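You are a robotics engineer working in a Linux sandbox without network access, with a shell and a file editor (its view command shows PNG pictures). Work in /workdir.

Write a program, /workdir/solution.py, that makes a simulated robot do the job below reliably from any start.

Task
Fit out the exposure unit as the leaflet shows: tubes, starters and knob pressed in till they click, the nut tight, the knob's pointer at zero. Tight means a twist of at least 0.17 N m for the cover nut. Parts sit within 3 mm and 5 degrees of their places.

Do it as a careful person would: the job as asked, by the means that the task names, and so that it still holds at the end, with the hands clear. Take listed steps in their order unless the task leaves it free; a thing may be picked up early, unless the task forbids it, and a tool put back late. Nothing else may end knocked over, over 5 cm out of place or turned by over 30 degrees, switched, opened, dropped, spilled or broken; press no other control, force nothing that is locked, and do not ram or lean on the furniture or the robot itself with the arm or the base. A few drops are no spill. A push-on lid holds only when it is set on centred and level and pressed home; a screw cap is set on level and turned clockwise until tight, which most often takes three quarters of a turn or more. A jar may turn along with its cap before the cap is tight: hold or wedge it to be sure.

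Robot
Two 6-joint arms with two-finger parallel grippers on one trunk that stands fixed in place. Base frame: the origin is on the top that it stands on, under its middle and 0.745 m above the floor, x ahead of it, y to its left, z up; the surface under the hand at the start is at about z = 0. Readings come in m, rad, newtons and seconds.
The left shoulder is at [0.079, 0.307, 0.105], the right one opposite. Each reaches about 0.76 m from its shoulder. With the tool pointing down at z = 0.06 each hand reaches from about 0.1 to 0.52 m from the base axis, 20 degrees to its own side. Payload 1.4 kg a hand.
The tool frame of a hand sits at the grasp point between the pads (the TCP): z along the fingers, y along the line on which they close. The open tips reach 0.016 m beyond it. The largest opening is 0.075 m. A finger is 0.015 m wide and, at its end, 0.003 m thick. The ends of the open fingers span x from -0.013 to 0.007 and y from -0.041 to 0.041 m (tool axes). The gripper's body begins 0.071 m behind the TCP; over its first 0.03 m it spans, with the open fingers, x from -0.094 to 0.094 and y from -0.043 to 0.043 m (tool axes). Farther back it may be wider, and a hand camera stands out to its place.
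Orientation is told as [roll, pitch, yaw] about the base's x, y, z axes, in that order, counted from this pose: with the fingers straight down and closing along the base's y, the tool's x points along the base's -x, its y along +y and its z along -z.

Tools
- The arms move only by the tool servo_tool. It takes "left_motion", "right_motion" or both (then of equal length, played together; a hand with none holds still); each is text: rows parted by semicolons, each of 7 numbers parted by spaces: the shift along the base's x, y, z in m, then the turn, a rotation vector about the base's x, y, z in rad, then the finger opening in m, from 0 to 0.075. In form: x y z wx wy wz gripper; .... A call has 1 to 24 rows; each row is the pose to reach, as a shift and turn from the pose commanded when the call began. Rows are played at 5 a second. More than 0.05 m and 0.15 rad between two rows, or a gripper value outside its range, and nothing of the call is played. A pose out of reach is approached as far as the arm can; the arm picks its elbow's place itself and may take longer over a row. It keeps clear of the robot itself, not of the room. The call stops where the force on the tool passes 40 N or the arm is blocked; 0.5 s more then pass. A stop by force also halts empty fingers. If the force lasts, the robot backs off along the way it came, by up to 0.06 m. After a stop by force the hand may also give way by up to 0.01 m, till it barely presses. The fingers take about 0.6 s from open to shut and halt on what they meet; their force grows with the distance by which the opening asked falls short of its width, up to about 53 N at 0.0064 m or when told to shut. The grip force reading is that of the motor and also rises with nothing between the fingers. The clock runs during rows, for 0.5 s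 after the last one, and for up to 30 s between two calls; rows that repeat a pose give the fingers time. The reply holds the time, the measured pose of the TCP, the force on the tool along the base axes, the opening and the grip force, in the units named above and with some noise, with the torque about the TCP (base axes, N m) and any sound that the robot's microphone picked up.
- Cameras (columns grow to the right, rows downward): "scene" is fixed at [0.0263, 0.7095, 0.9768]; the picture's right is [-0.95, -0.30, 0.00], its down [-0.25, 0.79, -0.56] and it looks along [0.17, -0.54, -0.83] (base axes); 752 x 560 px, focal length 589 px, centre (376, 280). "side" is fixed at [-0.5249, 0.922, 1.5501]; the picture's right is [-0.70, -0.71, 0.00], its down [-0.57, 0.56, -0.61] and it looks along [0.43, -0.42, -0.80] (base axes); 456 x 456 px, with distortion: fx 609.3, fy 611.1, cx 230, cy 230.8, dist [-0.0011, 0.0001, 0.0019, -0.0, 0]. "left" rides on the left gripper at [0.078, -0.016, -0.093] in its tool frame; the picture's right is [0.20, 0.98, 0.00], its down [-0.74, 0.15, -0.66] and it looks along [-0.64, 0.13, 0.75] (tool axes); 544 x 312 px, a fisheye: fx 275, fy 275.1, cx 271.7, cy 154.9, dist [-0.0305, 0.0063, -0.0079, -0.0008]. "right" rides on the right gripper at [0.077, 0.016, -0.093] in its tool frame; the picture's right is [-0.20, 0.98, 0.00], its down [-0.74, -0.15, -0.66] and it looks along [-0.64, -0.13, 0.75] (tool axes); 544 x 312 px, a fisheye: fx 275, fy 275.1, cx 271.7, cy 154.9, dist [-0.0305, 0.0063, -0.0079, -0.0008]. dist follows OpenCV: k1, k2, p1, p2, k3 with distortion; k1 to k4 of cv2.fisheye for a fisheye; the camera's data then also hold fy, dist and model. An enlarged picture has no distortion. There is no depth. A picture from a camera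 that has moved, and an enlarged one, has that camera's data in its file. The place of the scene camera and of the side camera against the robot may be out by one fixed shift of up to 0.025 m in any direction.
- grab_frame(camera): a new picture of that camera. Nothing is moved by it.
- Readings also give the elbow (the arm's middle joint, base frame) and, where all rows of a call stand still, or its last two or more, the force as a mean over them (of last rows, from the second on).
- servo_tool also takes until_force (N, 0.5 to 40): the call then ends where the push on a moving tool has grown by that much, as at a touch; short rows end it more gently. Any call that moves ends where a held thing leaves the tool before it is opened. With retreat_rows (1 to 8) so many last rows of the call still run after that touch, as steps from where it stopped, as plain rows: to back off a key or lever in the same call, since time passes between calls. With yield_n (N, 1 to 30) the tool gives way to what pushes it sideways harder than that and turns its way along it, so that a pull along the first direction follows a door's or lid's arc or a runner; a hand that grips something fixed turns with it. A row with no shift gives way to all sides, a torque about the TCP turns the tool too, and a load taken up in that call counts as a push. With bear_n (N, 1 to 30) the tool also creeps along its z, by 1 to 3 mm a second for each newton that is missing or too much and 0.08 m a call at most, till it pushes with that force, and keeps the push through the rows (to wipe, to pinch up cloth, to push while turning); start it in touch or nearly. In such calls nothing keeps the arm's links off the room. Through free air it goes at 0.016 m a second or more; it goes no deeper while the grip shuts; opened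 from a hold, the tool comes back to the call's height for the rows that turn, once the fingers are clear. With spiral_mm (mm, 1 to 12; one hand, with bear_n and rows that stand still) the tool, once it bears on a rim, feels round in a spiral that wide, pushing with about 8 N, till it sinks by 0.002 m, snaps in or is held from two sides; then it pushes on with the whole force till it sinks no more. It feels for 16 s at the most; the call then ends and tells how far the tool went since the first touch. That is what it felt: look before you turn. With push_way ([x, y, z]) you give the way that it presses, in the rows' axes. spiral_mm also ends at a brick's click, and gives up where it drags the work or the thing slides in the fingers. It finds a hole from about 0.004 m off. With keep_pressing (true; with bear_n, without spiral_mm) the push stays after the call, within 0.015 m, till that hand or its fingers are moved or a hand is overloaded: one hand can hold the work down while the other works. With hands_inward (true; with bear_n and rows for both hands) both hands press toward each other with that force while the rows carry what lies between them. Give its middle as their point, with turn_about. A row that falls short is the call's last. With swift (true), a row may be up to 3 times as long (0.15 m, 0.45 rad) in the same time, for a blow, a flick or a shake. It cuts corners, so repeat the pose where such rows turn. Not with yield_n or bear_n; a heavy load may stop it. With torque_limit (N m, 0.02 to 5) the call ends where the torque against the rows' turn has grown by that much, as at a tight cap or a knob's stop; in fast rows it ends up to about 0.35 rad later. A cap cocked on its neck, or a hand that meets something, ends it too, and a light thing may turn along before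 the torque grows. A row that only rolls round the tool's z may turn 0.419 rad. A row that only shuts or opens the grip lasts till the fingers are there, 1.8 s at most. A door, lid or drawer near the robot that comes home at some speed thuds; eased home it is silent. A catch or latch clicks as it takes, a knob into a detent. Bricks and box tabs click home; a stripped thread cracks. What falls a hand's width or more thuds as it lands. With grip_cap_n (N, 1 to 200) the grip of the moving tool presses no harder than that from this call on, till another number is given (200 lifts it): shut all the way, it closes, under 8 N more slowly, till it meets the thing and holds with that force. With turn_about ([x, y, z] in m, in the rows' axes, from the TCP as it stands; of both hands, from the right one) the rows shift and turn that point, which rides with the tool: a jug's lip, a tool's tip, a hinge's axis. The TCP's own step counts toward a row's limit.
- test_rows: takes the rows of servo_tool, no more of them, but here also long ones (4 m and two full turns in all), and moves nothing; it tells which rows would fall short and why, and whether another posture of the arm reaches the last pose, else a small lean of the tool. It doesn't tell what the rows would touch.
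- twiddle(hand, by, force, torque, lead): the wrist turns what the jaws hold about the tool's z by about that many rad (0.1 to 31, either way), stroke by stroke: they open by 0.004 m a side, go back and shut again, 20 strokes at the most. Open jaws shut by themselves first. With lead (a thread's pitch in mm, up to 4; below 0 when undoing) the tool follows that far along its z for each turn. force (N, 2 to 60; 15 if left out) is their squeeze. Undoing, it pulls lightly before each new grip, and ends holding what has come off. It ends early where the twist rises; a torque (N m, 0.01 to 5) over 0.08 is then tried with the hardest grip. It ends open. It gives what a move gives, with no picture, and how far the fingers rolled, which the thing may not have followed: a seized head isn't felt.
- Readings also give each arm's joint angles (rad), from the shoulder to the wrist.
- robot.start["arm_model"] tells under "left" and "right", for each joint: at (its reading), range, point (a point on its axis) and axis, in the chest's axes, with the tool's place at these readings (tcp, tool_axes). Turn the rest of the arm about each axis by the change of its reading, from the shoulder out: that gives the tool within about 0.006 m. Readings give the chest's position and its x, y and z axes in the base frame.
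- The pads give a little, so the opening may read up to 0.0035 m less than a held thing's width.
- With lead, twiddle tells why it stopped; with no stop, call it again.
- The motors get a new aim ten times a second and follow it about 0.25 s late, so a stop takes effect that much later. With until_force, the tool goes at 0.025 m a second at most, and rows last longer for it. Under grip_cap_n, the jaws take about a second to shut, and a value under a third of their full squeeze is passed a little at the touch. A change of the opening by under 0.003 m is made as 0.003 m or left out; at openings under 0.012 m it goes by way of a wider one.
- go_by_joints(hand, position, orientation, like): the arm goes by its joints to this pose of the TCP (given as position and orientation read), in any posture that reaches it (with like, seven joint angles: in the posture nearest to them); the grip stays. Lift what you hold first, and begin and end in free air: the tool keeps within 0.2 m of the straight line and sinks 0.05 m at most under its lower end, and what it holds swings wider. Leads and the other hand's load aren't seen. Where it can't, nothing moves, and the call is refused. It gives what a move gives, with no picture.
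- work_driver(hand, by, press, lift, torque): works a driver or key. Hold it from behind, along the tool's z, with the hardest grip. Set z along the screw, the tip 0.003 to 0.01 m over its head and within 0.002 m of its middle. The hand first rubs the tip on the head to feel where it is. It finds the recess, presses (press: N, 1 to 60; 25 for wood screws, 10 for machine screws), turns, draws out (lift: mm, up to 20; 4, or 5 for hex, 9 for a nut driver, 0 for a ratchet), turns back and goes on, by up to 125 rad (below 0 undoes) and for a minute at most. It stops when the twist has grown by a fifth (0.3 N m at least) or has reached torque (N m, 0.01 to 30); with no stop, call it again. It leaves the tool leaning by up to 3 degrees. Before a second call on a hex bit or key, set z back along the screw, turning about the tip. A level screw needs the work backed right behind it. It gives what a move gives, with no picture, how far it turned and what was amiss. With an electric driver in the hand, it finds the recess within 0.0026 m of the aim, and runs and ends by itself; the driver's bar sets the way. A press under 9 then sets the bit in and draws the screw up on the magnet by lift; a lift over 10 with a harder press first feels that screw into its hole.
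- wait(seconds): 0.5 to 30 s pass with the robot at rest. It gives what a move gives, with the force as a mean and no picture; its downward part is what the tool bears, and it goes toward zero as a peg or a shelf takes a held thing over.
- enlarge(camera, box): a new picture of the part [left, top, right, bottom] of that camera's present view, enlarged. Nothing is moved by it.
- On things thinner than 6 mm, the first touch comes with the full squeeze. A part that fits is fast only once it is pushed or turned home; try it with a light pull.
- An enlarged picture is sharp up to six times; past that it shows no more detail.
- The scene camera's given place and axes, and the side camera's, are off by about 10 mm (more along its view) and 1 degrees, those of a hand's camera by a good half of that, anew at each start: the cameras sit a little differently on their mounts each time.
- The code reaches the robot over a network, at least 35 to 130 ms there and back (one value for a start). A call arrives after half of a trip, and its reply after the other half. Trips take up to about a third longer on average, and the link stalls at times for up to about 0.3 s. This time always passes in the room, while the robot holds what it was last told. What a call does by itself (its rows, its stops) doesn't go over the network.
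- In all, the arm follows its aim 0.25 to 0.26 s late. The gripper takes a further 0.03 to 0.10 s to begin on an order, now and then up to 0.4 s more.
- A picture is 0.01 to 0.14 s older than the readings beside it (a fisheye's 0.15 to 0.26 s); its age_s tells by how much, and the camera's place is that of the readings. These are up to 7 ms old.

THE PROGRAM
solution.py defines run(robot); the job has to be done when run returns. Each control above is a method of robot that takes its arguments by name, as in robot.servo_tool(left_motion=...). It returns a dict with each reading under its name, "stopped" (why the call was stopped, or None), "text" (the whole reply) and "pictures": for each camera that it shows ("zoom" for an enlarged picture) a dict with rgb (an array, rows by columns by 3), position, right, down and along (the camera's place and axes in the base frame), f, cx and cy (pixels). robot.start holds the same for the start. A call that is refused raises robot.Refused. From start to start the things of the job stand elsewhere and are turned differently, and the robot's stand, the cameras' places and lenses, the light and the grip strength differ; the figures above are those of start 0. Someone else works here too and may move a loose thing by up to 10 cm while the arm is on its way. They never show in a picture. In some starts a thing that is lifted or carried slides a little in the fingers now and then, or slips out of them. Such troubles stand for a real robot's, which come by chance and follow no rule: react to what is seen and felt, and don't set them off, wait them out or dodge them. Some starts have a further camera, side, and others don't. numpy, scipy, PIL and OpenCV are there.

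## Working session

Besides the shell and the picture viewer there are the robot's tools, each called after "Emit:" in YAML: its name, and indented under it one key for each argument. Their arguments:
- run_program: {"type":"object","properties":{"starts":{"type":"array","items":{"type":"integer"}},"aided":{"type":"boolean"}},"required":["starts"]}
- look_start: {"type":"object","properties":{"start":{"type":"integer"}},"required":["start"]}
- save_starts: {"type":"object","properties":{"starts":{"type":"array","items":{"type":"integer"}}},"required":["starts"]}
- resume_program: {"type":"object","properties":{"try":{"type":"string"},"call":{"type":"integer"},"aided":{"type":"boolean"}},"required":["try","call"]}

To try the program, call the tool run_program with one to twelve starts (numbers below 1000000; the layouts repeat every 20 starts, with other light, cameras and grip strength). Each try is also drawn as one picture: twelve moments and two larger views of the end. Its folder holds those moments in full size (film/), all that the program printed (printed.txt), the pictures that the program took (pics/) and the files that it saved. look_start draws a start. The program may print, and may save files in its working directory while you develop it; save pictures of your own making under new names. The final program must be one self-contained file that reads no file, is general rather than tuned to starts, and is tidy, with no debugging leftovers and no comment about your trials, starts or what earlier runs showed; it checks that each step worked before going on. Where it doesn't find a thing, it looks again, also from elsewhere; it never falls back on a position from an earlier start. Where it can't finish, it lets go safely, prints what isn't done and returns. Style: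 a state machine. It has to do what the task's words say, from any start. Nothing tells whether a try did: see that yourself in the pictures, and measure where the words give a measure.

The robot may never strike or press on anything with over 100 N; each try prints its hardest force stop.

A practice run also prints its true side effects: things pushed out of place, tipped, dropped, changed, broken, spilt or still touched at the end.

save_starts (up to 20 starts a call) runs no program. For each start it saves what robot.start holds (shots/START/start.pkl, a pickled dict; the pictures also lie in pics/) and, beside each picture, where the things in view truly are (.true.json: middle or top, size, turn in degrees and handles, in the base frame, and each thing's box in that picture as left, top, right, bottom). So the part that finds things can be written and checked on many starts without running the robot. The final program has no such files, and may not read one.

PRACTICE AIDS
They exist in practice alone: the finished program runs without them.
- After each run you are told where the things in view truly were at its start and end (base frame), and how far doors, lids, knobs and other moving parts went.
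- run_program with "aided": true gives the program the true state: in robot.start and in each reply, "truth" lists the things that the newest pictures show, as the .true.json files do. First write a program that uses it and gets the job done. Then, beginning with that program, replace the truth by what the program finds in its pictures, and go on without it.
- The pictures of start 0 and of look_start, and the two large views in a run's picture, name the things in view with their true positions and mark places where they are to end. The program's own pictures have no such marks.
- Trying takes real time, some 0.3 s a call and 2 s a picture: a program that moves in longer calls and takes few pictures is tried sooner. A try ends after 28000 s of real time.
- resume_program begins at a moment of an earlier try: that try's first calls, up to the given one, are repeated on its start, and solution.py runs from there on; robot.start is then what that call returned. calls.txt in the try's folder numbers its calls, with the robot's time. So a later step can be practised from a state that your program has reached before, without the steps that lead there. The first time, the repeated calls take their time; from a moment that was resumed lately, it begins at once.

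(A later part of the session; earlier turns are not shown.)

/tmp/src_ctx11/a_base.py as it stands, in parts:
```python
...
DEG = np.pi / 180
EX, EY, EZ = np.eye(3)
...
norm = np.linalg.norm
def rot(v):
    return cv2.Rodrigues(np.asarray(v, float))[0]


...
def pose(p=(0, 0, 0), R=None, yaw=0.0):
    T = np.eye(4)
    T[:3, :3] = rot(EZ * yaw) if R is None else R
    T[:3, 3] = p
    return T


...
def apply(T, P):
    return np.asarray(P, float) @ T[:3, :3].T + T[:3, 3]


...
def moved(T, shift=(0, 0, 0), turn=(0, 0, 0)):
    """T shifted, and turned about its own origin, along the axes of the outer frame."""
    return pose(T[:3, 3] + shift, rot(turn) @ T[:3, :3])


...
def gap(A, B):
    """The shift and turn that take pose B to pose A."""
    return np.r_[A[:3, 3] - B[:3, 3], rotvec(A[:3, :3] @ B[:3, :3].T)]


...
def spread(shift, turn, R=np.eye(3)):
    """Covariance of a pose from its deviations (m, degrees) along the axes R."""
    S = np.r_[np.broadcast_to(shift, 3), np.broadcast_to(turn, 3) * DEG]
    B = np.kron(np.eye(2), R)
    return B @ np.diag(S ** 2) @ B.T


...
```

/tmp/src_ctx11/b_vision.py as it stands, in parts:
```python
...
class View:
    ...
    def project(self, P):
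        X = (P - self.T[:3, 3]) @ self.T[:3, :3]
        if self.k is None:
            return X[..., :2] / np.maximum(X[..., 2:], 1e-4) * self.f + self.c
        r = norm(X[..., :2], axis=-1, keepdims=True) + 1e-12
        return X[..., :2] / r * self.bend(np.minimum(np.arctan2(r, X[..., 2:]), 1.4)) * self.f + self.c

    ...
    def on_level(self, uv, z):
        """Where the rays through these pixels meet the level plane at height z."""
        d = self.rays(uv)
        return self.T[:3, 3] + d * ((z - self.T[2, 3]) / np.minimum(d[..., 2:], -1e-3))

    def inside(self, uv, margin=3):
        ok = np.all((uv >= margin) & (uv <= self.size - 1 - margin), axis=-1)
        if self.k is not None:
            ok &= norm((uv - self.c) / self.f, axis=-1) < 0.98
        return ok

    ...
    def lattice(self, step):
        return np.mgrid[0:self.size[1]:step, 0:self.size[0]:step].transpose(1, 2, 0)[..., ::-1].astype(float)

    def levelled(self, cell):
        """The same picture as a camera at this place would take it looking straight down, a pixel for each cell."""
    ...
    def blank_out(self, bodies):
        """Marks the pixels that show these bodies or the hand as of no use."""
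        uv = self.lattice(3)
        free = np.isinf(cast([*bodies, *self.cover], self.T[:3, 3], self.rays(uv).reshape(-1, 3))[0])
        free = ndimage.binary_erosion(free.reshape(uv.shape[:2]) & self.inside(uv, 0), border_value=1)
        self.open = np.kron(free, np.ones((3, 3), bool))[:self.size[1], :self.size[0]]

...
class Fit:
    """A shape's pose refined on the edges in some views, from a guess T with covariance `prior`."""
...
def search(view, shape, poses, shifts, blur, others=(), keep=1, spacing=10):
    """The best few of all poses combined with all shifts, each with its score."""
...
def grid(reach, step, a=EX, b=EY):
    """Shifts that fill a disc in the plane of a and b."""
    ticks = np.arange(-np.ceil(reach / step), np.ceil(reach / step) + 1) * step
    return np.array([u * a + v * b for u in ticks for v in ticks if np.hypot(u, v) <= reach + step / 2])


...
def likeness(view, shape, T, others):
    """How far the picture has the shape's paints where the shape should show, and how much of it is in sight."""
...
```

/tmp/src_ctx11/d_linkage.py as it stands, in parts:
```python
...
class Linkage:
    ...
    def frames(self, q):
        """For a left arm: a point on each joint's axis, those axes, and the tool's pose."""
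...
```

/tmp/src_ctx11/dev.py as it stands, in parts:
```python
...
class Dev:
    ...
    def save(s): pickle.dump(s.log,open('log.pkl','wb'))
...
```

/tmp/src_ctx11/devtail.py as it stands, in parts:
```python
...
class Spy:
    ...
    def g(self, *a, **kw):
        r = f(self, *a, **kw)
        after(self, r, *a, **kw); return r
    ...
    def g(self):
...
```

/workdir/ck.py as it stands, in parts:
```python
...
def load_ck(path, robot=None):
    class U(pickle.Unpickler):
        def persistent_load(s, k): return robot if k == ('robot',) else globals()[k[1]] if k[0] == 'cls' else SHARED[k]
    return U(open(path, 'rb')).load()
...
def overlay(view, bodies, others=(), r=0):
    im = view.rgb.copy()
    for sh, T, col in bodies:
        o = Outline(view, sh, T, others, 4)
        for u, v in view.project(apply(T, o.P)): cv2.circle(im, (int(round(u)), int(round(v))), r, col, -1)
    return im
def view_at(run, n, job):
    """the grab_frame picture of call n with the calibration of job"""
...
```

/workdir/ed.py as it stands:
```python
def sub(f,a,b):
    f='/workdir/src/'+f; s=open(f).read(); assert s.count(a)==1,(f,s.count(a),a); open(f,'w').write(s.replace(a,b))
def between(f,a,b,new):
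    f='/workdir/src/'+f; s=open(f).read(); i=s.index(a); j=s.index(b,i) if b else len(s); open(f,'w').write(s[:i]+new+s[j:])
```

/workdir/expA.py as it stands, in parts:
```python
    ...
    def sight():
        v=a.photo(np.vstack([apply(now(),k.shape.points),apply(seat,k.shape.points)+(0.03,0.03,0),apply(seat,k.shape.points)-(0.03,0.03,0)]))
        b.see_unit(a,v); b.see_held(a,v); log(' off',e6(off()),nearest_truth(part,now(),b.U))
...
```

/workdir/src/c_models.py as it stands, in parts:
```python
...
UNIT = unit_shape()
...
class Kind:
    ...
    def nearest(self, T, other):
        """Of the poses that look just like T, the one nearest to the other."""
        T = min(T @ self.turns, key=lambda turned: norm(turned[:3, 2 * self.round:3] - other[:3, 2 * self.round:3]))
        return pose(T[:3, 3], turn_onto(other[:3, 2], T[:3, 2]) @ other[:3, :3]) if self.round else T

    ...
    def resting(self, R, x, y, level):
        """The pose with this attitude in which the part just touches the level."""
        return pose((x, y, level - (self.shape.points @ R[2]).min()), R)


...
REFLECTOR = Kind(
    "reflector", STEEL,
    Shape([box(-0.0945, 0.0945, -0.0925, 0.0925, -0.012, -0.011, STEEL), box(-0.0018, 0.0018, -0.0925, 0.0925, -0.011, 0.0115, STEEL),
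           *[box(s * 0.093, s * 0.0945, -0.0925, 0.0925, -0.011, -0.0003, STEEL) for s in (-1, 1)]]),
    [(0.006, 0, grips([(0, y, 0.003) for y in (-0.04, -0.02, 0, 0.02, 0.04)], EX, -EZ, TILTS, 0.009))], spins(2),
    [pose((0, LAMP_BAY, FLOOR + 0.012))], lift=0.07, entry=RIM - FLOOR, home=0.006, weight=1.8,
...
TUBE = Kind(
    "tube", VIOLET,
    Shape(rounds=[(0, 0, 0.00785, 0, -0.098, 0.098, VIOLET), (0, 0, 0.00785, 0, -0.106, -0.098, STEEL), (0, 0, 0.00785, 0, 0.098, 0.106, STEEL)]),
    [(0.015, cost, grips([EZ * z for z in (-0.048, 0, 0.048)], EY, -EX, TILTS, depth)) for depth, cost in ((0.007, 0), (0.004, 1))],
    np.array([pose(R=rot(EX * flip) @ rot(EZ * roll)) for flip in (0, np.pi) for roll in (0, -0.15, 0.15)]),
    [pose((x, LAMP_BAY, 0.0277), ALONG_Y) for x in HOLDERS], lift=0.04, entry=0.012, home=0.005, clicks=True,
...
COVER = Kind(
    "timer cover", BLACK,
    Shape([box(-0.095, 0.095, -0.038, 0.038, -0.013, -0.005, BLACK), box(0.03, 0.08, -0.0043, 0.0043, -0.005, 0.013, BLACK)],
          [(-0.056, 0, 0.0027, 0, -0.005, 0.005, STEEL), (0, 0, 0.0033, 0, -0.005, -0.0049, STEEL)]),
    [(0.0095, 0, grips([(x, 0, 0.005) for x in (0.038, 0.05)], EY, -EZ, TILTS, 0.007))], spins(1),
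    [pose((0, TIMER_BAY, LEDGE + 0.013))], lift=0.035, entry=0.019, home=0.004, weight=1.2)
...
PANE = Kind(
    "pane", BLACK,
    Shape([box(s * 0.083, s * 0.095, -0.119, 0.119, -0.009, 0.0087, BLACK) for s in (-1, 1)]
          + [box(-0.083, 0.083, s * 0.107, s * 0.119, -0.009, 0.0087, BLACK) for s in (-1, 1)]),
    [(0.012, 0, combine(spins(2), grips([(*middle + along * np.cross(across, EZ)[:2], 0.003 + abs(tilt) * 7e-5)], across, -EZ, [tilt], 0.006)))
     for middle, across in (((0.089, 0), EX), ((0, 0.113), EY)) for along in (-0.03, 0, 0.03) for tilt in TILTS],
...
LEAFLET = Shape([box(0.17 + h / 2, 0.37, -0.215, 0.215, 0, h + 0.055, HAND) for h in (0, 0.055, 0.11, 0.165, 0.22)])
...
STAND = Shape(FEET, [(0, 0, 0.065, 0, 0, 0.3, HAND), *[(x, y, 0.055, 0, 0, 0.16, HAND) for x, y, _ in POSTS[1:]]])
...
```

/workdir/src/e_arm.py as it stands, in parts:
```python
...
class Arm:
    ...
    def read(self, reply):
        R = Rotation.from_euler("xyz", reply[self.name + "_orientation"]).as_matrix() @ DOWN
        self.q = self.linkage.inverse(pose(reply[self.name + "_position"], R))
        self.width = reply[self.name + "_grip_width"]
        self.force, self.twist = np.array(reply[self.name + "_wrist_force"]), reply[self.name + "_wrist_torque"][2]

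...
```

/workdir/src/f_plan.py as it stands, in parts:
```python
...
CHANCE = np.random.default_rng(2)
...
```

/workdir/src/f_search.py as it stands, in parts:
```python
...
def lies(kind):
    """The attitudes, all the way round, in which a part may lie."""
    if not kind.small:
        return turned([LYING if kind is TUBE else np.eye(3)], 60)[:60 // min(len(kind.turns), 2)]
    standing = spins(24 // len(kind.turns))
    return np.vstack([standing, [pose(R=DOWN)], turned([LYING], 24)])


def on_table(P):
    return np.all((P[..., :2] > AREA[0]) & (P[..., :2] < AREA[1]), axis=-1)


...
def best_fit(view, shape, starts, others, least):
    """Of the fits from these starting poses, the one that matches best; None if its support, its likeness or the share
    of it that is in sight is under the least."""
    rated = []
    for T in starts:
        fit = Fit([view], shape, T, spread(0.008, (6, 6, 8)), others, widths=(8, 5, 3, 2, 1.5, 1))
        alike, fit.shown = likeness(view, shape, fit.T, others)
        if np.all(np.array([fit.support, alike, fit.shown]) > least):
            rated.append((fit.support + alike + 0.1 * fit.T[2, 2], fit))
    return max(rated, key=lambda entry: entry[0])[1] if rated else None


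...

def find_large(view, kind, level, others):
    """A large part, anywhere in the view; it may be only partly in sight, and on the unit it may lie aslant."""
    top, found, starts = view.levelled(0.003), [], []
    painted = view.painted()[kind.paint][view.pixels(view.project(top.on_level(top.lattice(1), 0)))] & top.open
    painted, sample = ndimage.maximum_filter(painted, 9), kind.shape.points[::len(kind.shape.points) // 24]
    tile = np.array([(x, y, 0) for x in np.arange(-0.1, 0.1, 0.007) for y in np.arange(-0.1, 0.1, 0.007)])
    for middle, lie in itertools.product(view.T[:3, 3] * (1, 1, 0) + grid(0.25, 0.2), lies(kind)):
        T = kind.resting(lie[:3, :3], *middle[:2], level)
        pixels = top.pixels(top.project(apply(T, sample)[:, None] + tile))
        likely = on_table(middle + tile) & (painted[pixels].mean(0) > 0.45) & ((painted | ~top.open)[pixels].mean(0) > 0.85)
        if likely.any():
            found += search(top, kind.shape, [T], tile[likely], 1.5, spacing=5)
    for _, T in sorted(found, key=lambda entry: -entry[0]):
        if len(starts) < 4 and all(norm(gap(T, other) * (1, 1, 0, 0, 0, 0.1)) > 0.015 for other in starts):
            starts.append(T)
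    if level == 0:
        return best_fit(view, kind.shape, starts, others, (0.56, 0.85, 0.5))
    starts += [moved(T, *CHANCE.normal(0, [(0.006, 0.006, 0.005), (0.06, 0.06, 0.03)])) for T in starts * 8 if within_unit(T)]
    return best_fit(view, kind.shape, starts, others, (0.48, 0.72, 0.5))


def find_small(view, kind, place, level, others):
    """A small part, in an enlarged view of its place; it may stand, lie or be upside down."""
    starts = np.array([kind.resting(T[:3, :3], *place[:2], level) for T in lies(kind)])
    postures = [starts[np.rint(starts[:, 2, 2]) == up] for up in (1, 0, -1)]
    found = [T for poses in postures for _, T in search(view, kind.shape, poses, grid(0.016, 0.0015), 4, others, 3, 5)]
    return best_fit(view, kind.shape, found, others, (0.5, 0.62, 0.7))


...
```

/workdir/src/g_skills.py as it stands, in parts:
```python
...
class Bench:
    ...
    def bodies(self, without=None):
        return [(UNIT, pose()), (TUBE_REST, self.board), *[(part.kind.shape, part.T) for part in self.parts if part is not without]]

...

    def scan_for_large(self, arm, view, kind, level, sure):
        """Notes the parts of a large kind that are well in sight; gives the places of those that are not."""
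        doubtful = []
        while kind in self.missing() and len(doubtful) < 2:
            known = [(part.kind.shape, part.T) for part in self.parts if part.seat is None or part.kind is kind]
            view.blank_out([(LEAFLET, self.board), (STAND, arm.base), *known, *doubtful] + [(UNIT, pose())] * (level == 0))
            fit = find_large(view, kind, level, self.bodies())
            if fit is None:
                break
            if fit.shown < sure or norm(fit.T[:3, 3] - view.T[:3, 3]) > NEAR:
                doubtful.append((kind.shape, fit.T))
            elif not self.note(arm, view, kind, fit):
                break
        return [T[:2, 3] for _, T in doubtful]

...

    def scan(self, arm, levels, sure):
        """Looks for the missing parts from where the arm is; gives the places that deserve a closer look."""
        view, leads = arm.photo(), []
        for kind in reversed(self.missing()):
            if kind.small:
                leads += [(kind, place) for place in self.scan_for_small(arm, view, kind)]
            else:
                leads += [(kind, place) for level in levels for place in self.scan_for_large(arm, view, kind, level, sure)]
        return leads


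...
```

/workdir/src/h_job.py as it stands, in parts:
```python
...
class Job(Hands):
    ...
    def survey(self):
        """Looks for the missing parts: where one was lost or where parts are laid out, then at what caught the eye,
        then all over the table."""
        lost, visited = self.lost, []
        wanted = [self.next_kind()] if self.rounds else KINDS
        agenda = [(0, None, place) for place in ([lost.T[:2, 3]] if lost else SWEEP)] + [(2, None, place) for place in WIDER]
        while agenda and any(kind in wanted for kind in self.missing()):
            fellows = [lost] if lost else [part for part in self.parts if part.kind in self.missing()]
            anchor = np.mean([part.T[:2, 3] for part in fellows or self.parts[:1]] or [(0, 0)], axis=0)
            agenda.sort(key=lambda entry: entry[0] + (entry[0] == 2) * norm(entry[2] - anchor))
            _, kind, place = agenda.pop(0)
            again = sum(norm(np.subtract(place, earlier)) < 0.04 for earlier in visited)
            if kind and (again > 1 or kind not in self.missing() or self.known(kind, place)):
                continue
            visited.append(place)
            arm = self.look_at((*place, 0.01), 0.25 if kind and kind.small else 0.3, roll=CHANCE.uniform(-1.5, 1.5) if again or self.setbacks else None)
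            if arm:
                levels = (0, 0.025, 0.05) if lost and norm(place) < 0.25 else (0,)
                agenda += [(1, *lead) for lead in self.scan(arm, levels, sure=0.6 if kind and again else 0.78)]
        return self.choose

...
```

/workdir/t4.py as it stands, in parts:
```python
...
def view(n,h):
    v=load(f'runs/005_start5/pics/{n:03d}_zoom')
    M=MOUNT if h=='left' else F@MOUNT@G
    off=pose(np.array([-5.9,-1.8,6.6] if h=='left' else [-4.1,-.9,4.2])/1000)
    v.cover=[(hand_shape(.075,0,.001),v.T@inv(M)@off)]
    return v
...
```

```bash
cd /workdir; cat > /tmp/a6.py <<'E'
exec(open('/workdir/ck.py').read())
run='runs/019_start0'; kind=PANE; Tt=pose((0.0,0.0265,0.055),rot(EX*-5*DEG))
job,_,_=load_ck(run+'/ck_0739_choose.pkl'); job.parts=[p for p in job.parts if p.kind is not kind or p.seat is not None]
ims=[]
for n in [686,691,693,742,746,749,864,867,922,928]:
    a,v=view_at(run,n,job)
    if not v.inside(v.project(Tt[:3,3])): continue
    others=job.bodies(); t0=time.time()
    seat=kind.seats[0]
    starts=[moved(seat,*CHANCE.normal(0,[(0.012,0.012,0.004),(0.06,0.06,0.04)])) for _ in range(40)]
    res=[]
    for T in starts:
        f=Fit([v],kind.shape,T,spread(0.008,(6,6,8)),others,widths=(8,5,3,2,1.5,1))
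        al,sh=likeness(v,kind.shape,f.T,others); res.append((f.support+al,f.support,al,sh,f.T))
    res.sort(key=lambda e:-e[0])
    print(n,a.name,'%.1fs'%(time.time()-t0),'dist %.2f'%norm(v.T[:3,3]-Tt[:3,3]))
    for r in res[:3]: print('   %.2f sup %.2f al %.2f sh %.2f'%r[:4],(gap(r[4],kind.nearest(Tt,r[4]))*[1000,1000,1000,57,57,57]).round(1))
    ims.append(overlay(v,[(kind.shape,res[0][4],(255,0,255))],others))
Image.fromarray(np.vstack([np.hstack(ims[i:i+3]) for i in range(0,len(ims)-2,3)])).save('/tmp/o.png')
E
python3 /tmp/a6.py
```

```text
686 left 4.3s dist 0.26
   1.26 sup 0.46 al 0.80 sh 0.68 [-0.7 -3.7 -1.5  5.2  4.5 -0.2]
   1.25 sup 0.47 al 0.78 sh 0.68 [-0.7 -4.2  0.4  6.6  4.8 -0.3]
   1.23 sup 0.53 al 0.70 sh 0.69 [-0.4 11.4  7.8  0.1  5.4 -0.3]
691 right 4.3s dist 0.27
   1.16 sup 0.48 al 0.68 sh 0.67 [ 4.6 -7.6 -8.   5.9 -2.3  2.7]
   1.16 sup 0.57 al 0.59 sh 0.68 [ 0.5 24.6 -4.8 -0.5 -0.6 -0.5]
   1.15 sup 0.50 al 0.65 sh 0.62 [  6.   32.4 -13.1  -0.3  -3.2  -0.1]
693 right 4.3s dist 0.38
   1.35 sup 0.70 al 0.65 sh 0.89 [-1.9  0.3  0.1  1.   0.5  0.5]
   1.35 sup 0.70 al 0.65 sh 0.89 [-2.4 -0.9  0.8  0.8  0.6  0.6]
   1.35 sup 0.70 al 0.65 sh 0.90 [-2.2 -0.7  0.6  0.9  0.6  0.5]
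742 left 4.2s dist 0.24
   1.12 sup 0.46 al 0.66 sh 0.61 [  3.1  26.2 -11.6   1.3  -3.2   1.3]
   1.11 sup 0.44 al 0.67 sh 0.70 [-12.1   0.8   3.    1.1  -3.2   1. ]
   1.09 sup 0.45 al 0.65 sh 0.75 [-1.9  8.7  3.7  4.7  0.7 -0.2]
746 left 4.2s dist 0.26
   1.42 sup 0.59 al 0.83 sh 0.71 [-0.8 -0.2 -0.2 -0.2  0.3 -0.3]
   1.42 sup 0.59 al 0.83 sh 0.71 [-0.9 -0.3 -0.1 -0.1  0.3 -0.3]
   1.32 sup 0.49 al 0.83 sh 0.57 [ 2.3 -1.7 -9.2  5.8  1.1  1.8]
749 right 4.1s dist 0.39
   1.40 sup 0.71 al 0.69 sh 0.85 [-0.7  1.1  0.6  1.1  0.3  0.1]
   1.40 sup 0.71 al 0.69 sh 0.85 [-0.7  1.3  0.5  1.1  0.2  0.1]
   1.40 sup 0.71 al 0.68 sh 0.85 [-0.8  0.8  0.7  1.1  0.3  0.1]
864 left 4.8s dist 0.28
   1.42 sup 0.63 al 0.79 sh 0.79 [-0.9  0.3 -0.2 -0.3  0.1 -0.3]
   1.42 sup 0.63 al 0.79 sh 0.79 [-1.1  0.2  0.  -0.1  0.2 -0.2]
   1.30 sup 0.58 al 0.73 sh 0.72 [ 4.5  1.1 -6.1  5.  -2.2  2.4]
867 right 5.2s dist 0.26
   1.28 sup 0.52 al 0.76 sh 0.83 [-0.7 -0.3 -0.3  0.4 -0.   0.1]
   1.19 sup 0.55 al 0.65 sh 0.72 [ 0.4 24.2 -4.9 -0.2 -1.1 -0.2]
   1.18 sup 0.44 al 0.74 sh 0.80 [-1.3 -4.7 -5.9  7.9  3.4  1.3]
922 right 4.5s dist 0.27
   1.28 sup 0.57 al 0.71 sh 0.93 [ 0.4 -0.   2.3  1.4  0.1 -0.2]
   1.27 sup 0.57 al 0.69 sh 0.93 [-0.3 -0.7  2.8  1.2  0.8  0.3]
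   1.21 sup 0.54 al 0.67 sh 0.85 [12.8 -4.2 -5.3  3.3 -1.1 -0.7]
928 right 4.5s dist 0.27
   1.39 sup 0.60 al 0.79 sh 0.92 [-0.8  0.4 -0.4 -0.1 -0.3 -0.2]
   1.39 sup 0.60 al 0.79 sh 0.92 [-0.8  0.3 -0.4 -0.1 -0.3 -0.2]
   1.32 sup 0.56 al 0.76 sh 0.92 [-2.   0.1  2.9  1.   1.   0.2]
```

View /tmp/o.png

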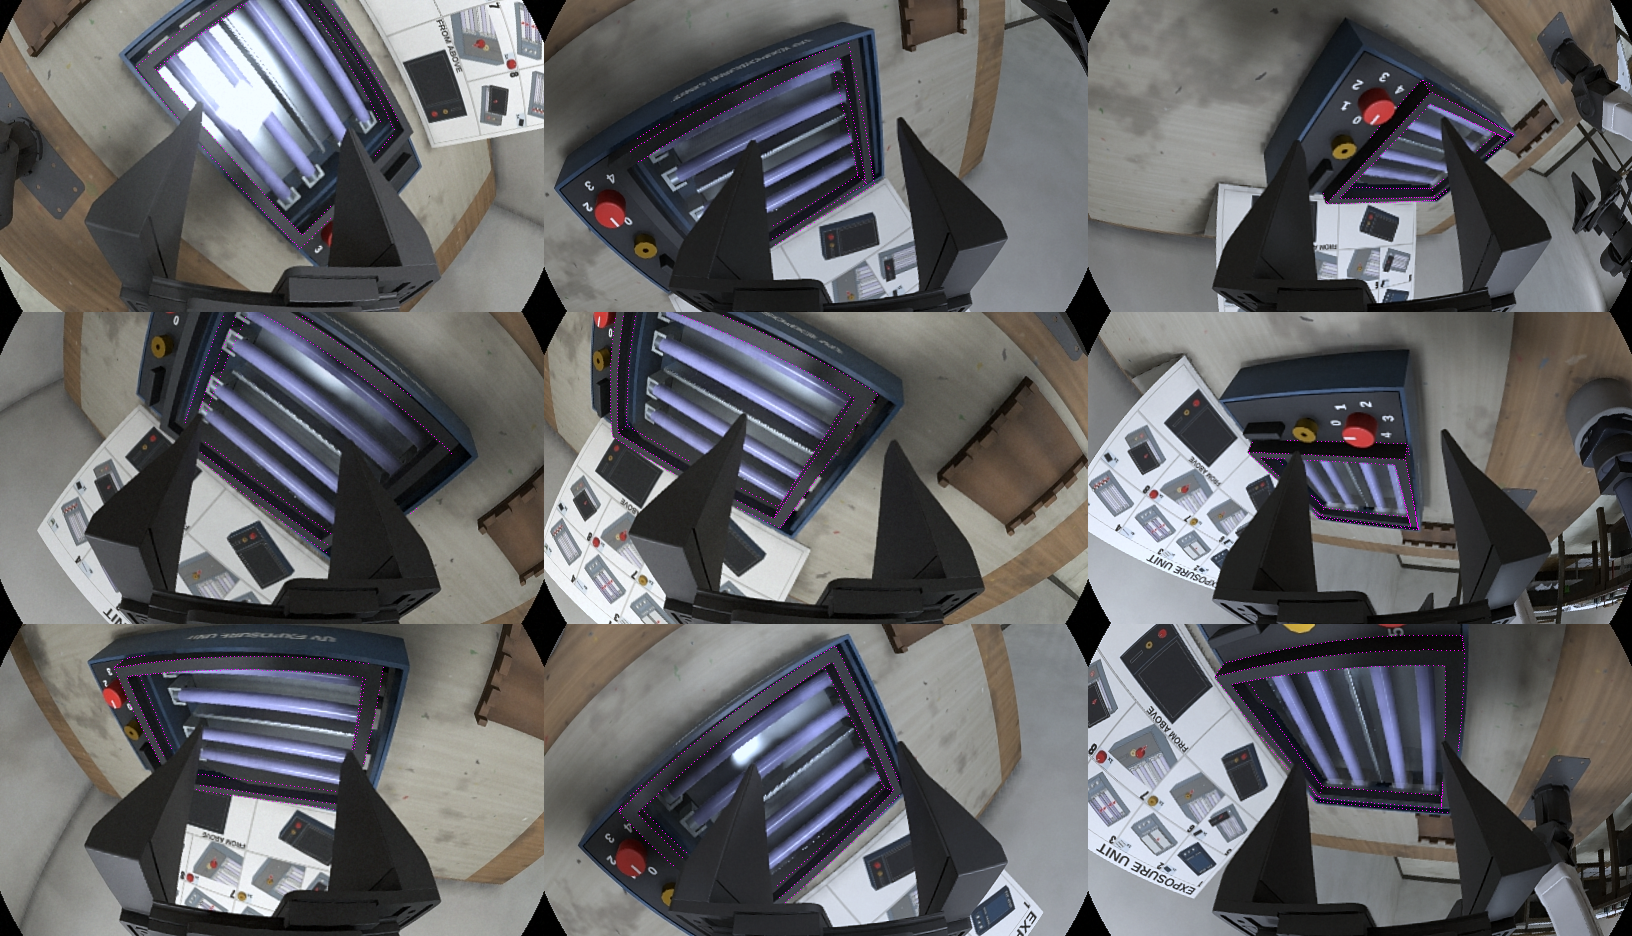

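```bash
cd /workdir; cat > /tmp/e1.py <<'E'
from ed import *
between('f_search.py','def find_large(','def find_small(','''def likely_poses(view, kind, level):
    """A few rough poses in which a large part may lie on this level; it may be only partly in sight."""
    top, found, poses = view.levelled(0.003), [], []
    painted = view.painted()[kind.paint][view.pixels(view.project(top.on_level(top.lattice(1), 0)))] & top.open
    painted, sample = ndimage.maximum_filter(painted, 9), kind.shape.points[::len(kind.shape.points) // 24]
    tile = np.array([(x, y, 0) for x in np.arange(-0.1, 0.1, 0.007) for y in np.arange(-0.1, 0.1, 0.007)])
    for middle, lie in itertools.product(view.T[:3, 3] * (1, 1, 0) + grid(0.25, 0.2), lies(kind)):
        T = kind.resting(lie[:3, :3], *middle[:2], level)
        pixels = top.pixels(top.project(apply(T, sample)[:, None] + tile))
        likely = on_table(middle + tile) & (painted[pixels].mean(0) > 0.45) & ((painted | ~top.open)[pixels].mean(0) > 0.85)
        if likely.any():
            found += search(top, kind.shape, [T], tile[likely], 1.5, spacing=5)
    for _, T in sorted(found, key=lambda entry: -entry[0]):
        if len(poses) < 4 and all(norm(gap(T, other) * (1, 1, 0, 0, 0, 0.1)) > 0.015 for other in poses):
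            poses.append(T)
    return poses


def find_on_table(view, kind, others):
    """A large part that lies flat on the table."""
    return best_fit(view, kind.shape, likely_poses(view, kind, 0), others, (0.56, 0.85, 0.5))


def find_on_unit(view, kind, others):
    """A large part that lies on, in or against the unit, perhaps aslant."""
    rough = [T for level in (0.025, 0.05) for T in likely_poses(view, kind, level) if np.all(np.abs(T[:2, 3]) < UNIT.hi[:2] + 0.06)]
    shaken = [moved(T, *CHANCE.normal(0, [(0.01, 0.01, 0.004), (0.06, 0.06, 0.04)])) for T in rough * 3 + kind.seats * (40 // len(kind.seats))]
    return best_fit(view, kind.shape, rough + kind.seats + shaken, others, (0.5, 0.62, 0.5))


''')
sub('g_skills.py','def scan_for_large(self, arm, view, kind, level, sure):','def scan_for_large(self, arm, view, kind, find, sure):')
sub('g_skills.py','[(UNIT, pose())] * (level == 0))','[(UNIT, pose())] * (find is find_on_table))')
sub('g_skills.py','fit = find_large(view, kind, level, self.bodies())','fit = find(view, kind, self.bodies())')
sub('g_skills.py','def scan(self, arm, levels, sure):','def scan(self, arm, finders, sure):')
sub('g_skills.py','for level in levels for place in self.scan_for_large(arm, view, kind, level, sure)]','for find in finders for place in self.scan_for_large(arm, view, kind, find, sure)]')
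sub('h_job.py','levels = (0, 0.025, 0.05) if lost and norm(place) < 0.25 else (0,)','finders = (find_on_table, find_on_unit) if lost and norm(place) < 0.25 else (find_on_table,)')
sub('h_job.py','self.scan(arm, levels,','self.scan(arm, finders,')
E
cp /tmp/e1.py e_tmp.py; python3 e_tmp.py; cat ed.py; cat > /tmp/a5.py <<'E'
exec(open('/workdir/ck.py').read())
def test(run,ck,ns,kind,Tt,find):
    job,_,_=load_ck(run+'/'+ck); job.parts=[p for p in job.parts if p.kind is not kind or p.seat is not None]
    for n in ns:
        a,v=view_at(run,n,job)
        if not v.inside(v.project(Tt[:3,3])): continue
        v.blank_out([(LEAFLET, job.board), (STAND, a.base), *[(p.kind.shape,p.T) for p in job.parts if p.seat is None or p.kind is kind]]+[(UNIT,pose())]*(find is find_on_table))
        t0=time.time(); g=find(v,kind,job.bodies()); t1=time.time()
        print(n,a.name,kind.name,'%.1fs'%(t1-t0), g and ((gap(g.T,kind.nearest(Tt,g.T))*[1000,1000,1000,57,57,57]).round(1),'sup %.2f alike %.2f shown %.2f'%(g.support,likeness(v,kind.shape,g.T,job.bodies())[0],g.shown)),flush=True)
if __name__=='__main__':
    run='runs/019_start0'
    test(run,'ck_0739_choose.pkl',[686,691,693,742,746,749,864,867,922,928],PANE,pose((0.0,0.0265,0.055),rot(EX*-5*DEG)),find_on_unit)
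E
python3 /tmp/a5.py; ls runs/019_start0/ck* | head -80 | xargs -n1 basename | tr '\n' ' '
```

```text
def sub(f,a,b):
    f='/workdir/src/'+f; s=open(f).read(); assert s.count(a)==1,(f,s.count(a),a); open(f,'w').write(s.replace(a,b))
def between(f,a,b,new):
    f='/workdir/src/'+f; s=open(f).read(); i=s.index(a); j=s.index(b,i) if b else len(s); open(f,'w').write(s[:i]+new+s[j:])
686 left pane 9.0s (array([-0.4, 11.4,  7.8,  0.1,  5.4, -0.3]), 'sup 0.53 alike 0.70 shown 0.69')
691 right pane 10.4s (array([ 0.1, -2.8, -1.6,  4. , -0.6,  1.6]), 'sup 0.54 alike 0.73 shown 0.80')
693 right pane 8.9s (array([ 27.4,  24.8, -23.6,   4.5,   4.4, -84.7]), 'sup 0.64 alike 0.74 shown 0.54')
742 left pane 11.0s None
746 left pane 10.3s (array([-0.8, -0.3, -0.2, -0.1,  0.3, -0.3]), 'sup 0.59 alike 0.83 shown 0.71')
749 right pane 9.1s (array([-0.8,  1. ,  0.6,  1.1,  0.3,  0.2]), 'sup 0.71 alike 0.70 shown 0.85')
864 left pane 11.3s (array([-0.7,  0.3, -0.4, -0.5,  0.1, -0.4]), 'sup 0.63 alike 0.80 shown 0.78')
867 right pane 9.9s (array([ -1.4, -14. ,   2.8,   0.6,   0.8,   0.2]), 'sup 0.51 alike 0.65 shown 0.82')
922 right pane 10.1s (array([-0.3, -0.7,  2.8,  1.1,  0.8,  0.3]), 'sup 0.57 alike 0.70 shown 0.93')
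928 right pane 10.4s (array([-0.7,  0.4, -0.5, -0. , -0.3, -0.2]), 'sup 0.60 alike 0.79 shown 0.92')
ck_0061_choose.pkl ck_0075_seat.pkl ck_0088_check.pkl ck_0090_choose.pkl ck_0101_seat.pkl ck_0117_check.pkl ck_0119_choose.pkl ck_0131_seat.pkl ck_0148_check.pkl ck_0150_choose.pkl ck_0163_seat.pkl ck_0181_check.pkl ck_0183_choose.pkl ck_0196_seat.pkl ck_0215_check.pkl ck_0227_choose.pkl ck_0239_seat.pkl ck_0254_check.pkl ck_0256_choose.pkl ck_0281_choose.pkl ck_0292_seat.pkl ck_0308_check.pkl ck_0310_choose.pkl ck_0330_choose.pkl ck_0344_seat.pkl ck_0361_check.pkl ck_0363_choose.pkl ck_0381_choose.pkl ck_0403_choose.pkl ck_0414_seat.pkl ck_0433_check.pkl ck_0444_choose.pkl ck_0458_seat.pkl ck_0478_check.pkl ck_0480_choose.pkl ck_0490_seat.pkl ck_0503_tighten.pkl ck_0607_check.pkl ck_0609_choose.pkl ck_0620_seat.pkl ck_0638_dial.pkl ck_0641_check.pkl ck_0643_choose.pkl ck_0658_seat.pkl ck_0673_check.pkl ck_0739_choose.pkl ck_0800_choose.pkl ck_0859_choose.pkl ck_0920_choose.pkl ck_0989_choose.pkl ck_0989_finish.pkl 
```

```bash
cd /workdir; cat > e_tmp.py <<'E'
from ed import *
between('f_search.py','def find_on_unit(','def find_small(','''def find_on_unit(view, kind, others):
    """A large part that lies on, in or against the unit, perhaps aslant."""
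    starts = [T for level in (0.025, 0.05) for T in likely_poses(view, kind, level) if np.all(np.abs(T[:2, 3]) < UNIT.hi[:2] + 0.06)]
    for _ in range(3):
        starts += kind.seats
        starts += [moved(starts[k % len(starts)], *CHANCE.normal(0, [(0.01, 0.01, 0.004), (0.06, 0.06, 0.03)])) for k in range(30)]
        fit = best_fit(view, kind.shape, starts, others, (0.5, 0.62, 0.5))
        starts = [fit.T] if fit else []
    return fit


''')
sub('f_search.py','rated.append((fit.support + alike + 0.1 * fit.T[2, 2], fit))','rated.append((fit.support + alike + 0.3 * fit.shown + 0.1 * fit.T[2, 2], fit))')
E
python3 e_tmp.py; python3 /tmp/a5.py; cat > /tmp/a7.py <<'E'
exec(open('/tmp/a5.py').read().replace("__name__=='__main__'","0"))
run='runs/019_start0'
F=frames(run); print(F)
test(run,'ck_0643_choose.pkl',[n for n in F if 600<n<644],PANE,PANE.seats[0],find_on_unit)
test(run,'ck_0444_choose.pkl',[n for n in F if 430<n<445],COVER,COVER.seats[0],find_on_unit)
test(run,'ck_0061_choose.pkl',[n for n in F if 10<n<30][:4],REFLECTOR,REFLECTOR.seats[0],find_on_unit)
test(run,'ck_0119_choose.pkl',[n for n in F if 110<n<120],TUBE,TUBE.seats[0],find_on_unit)
E
python3 /tmp/a7.py
```

```text
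686 left pane 12.3s (array([ -6.7,  -2.1, -22.6,   4.7,  17.8,  -0.7]), 'sup 0.59 alike 0.82 shown 0.51')
691 right pane 14.2s (array([-1.2, -0.5, -0.5,  0.2,  0.1, -0. ]), 'sup 0.55 alike 0.74 shown 0.80')
693 right pane 14.5s (array([-2.3, -0.8,  0.7,  0.8,  0.6,  0.5]), 'sup 0.70 alike 0.65 shown 0.89')
742 left pane 16.3s None
746 left pane 14.6s (array([  6.2,  -0.5, -10.1,   2.2,  -3.8,   0.9]), 'sup 0.54 alike 0.79 shown 0.70')
749 right pane 12.6s (array([-0.7,  1.1,  0.6,  1.1,  0.3,  0.1]), 'sup 0.71 alike 0.69 shown 0.85')
864 left pane 13.9s (array([-0.8,  0.2, -0.4, -0.4,  0.1, -0.4]), 'sup 0.63 alike 0.80 shown 0.78')
867 right pane 12.0s (array([-1.6,  2.1, 13.3,  5. , -1.7,  0.3]), 'sup 0.50 alike 0.66 shown 0.80')
922 right pane 13.9s (array([ 0.8, -0.5, -0.8, -0.3, -0.4, -0.4]), 'sup 0.58 alike 0.73 shown 0.93')
928 right pane 13.8s (array([-0.8,  0.4, -0.4, -0.1, -0.3, -0.2]), 'sup 0.60 alike 0.79 shown 0.92')
[6, 9, 12, 16, 21, 24, 29, 34, 43, 46, 48, 51, 53, 56, 59, 61, 79, 89, 106, 118, 136, 149, 168, 182, 202, 216, 222, 224, 226, 242, 255, 295, 309, 348, 362, 418, 434, 439, 441, 443, 462, 479, 493, 507, 608, 622, 639, 642, 665, 674, 678, 681, 684, 686, 691, 693, 696, 698, 702, 705, 709, 713, 716, 719, 722, 726, 729, 731, 734, 737, 739, 742, 744, 746, 749, 752, 754, 757, 760, 764, 769, 773, 776, 779, 783, 787, 790, 793, 798, 800, 804, 807, 810, 813, 816, 818, 823, 827, 830, 833, 836, 839, 841, 845, 849, 851, 853, 856, 859, 862, 864, 867, 869, 873, 875, 878, 881, 885, 889, 893, 896, 898, 901, 905, 909, 911, 913, 917, 920, 922, 923, 925, 926, 928, 929, 931, 932, 935, 937, 939, 943, 947, 951, 953, 956, 959, 962, 965, 968, 971, 975, 979, 982, 984, 987, 989]
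608 right pane 12.2s None
622 right pane 12.8s None
639 right pane 12.2s None
642 right pane 12.5s None
439 right timer cover 12.5s None
441 right timer cover 11.4s None
443 right timer cover 11.2s None
12 left reflector 11.0s None
21 right reflector 9.9s None
118 left tube 9.3s (array([38. , -1.2,  0.4,  0.5, -0. , -0.2]), 'sup 0.82 alike 0.99 shown 0.52')
```

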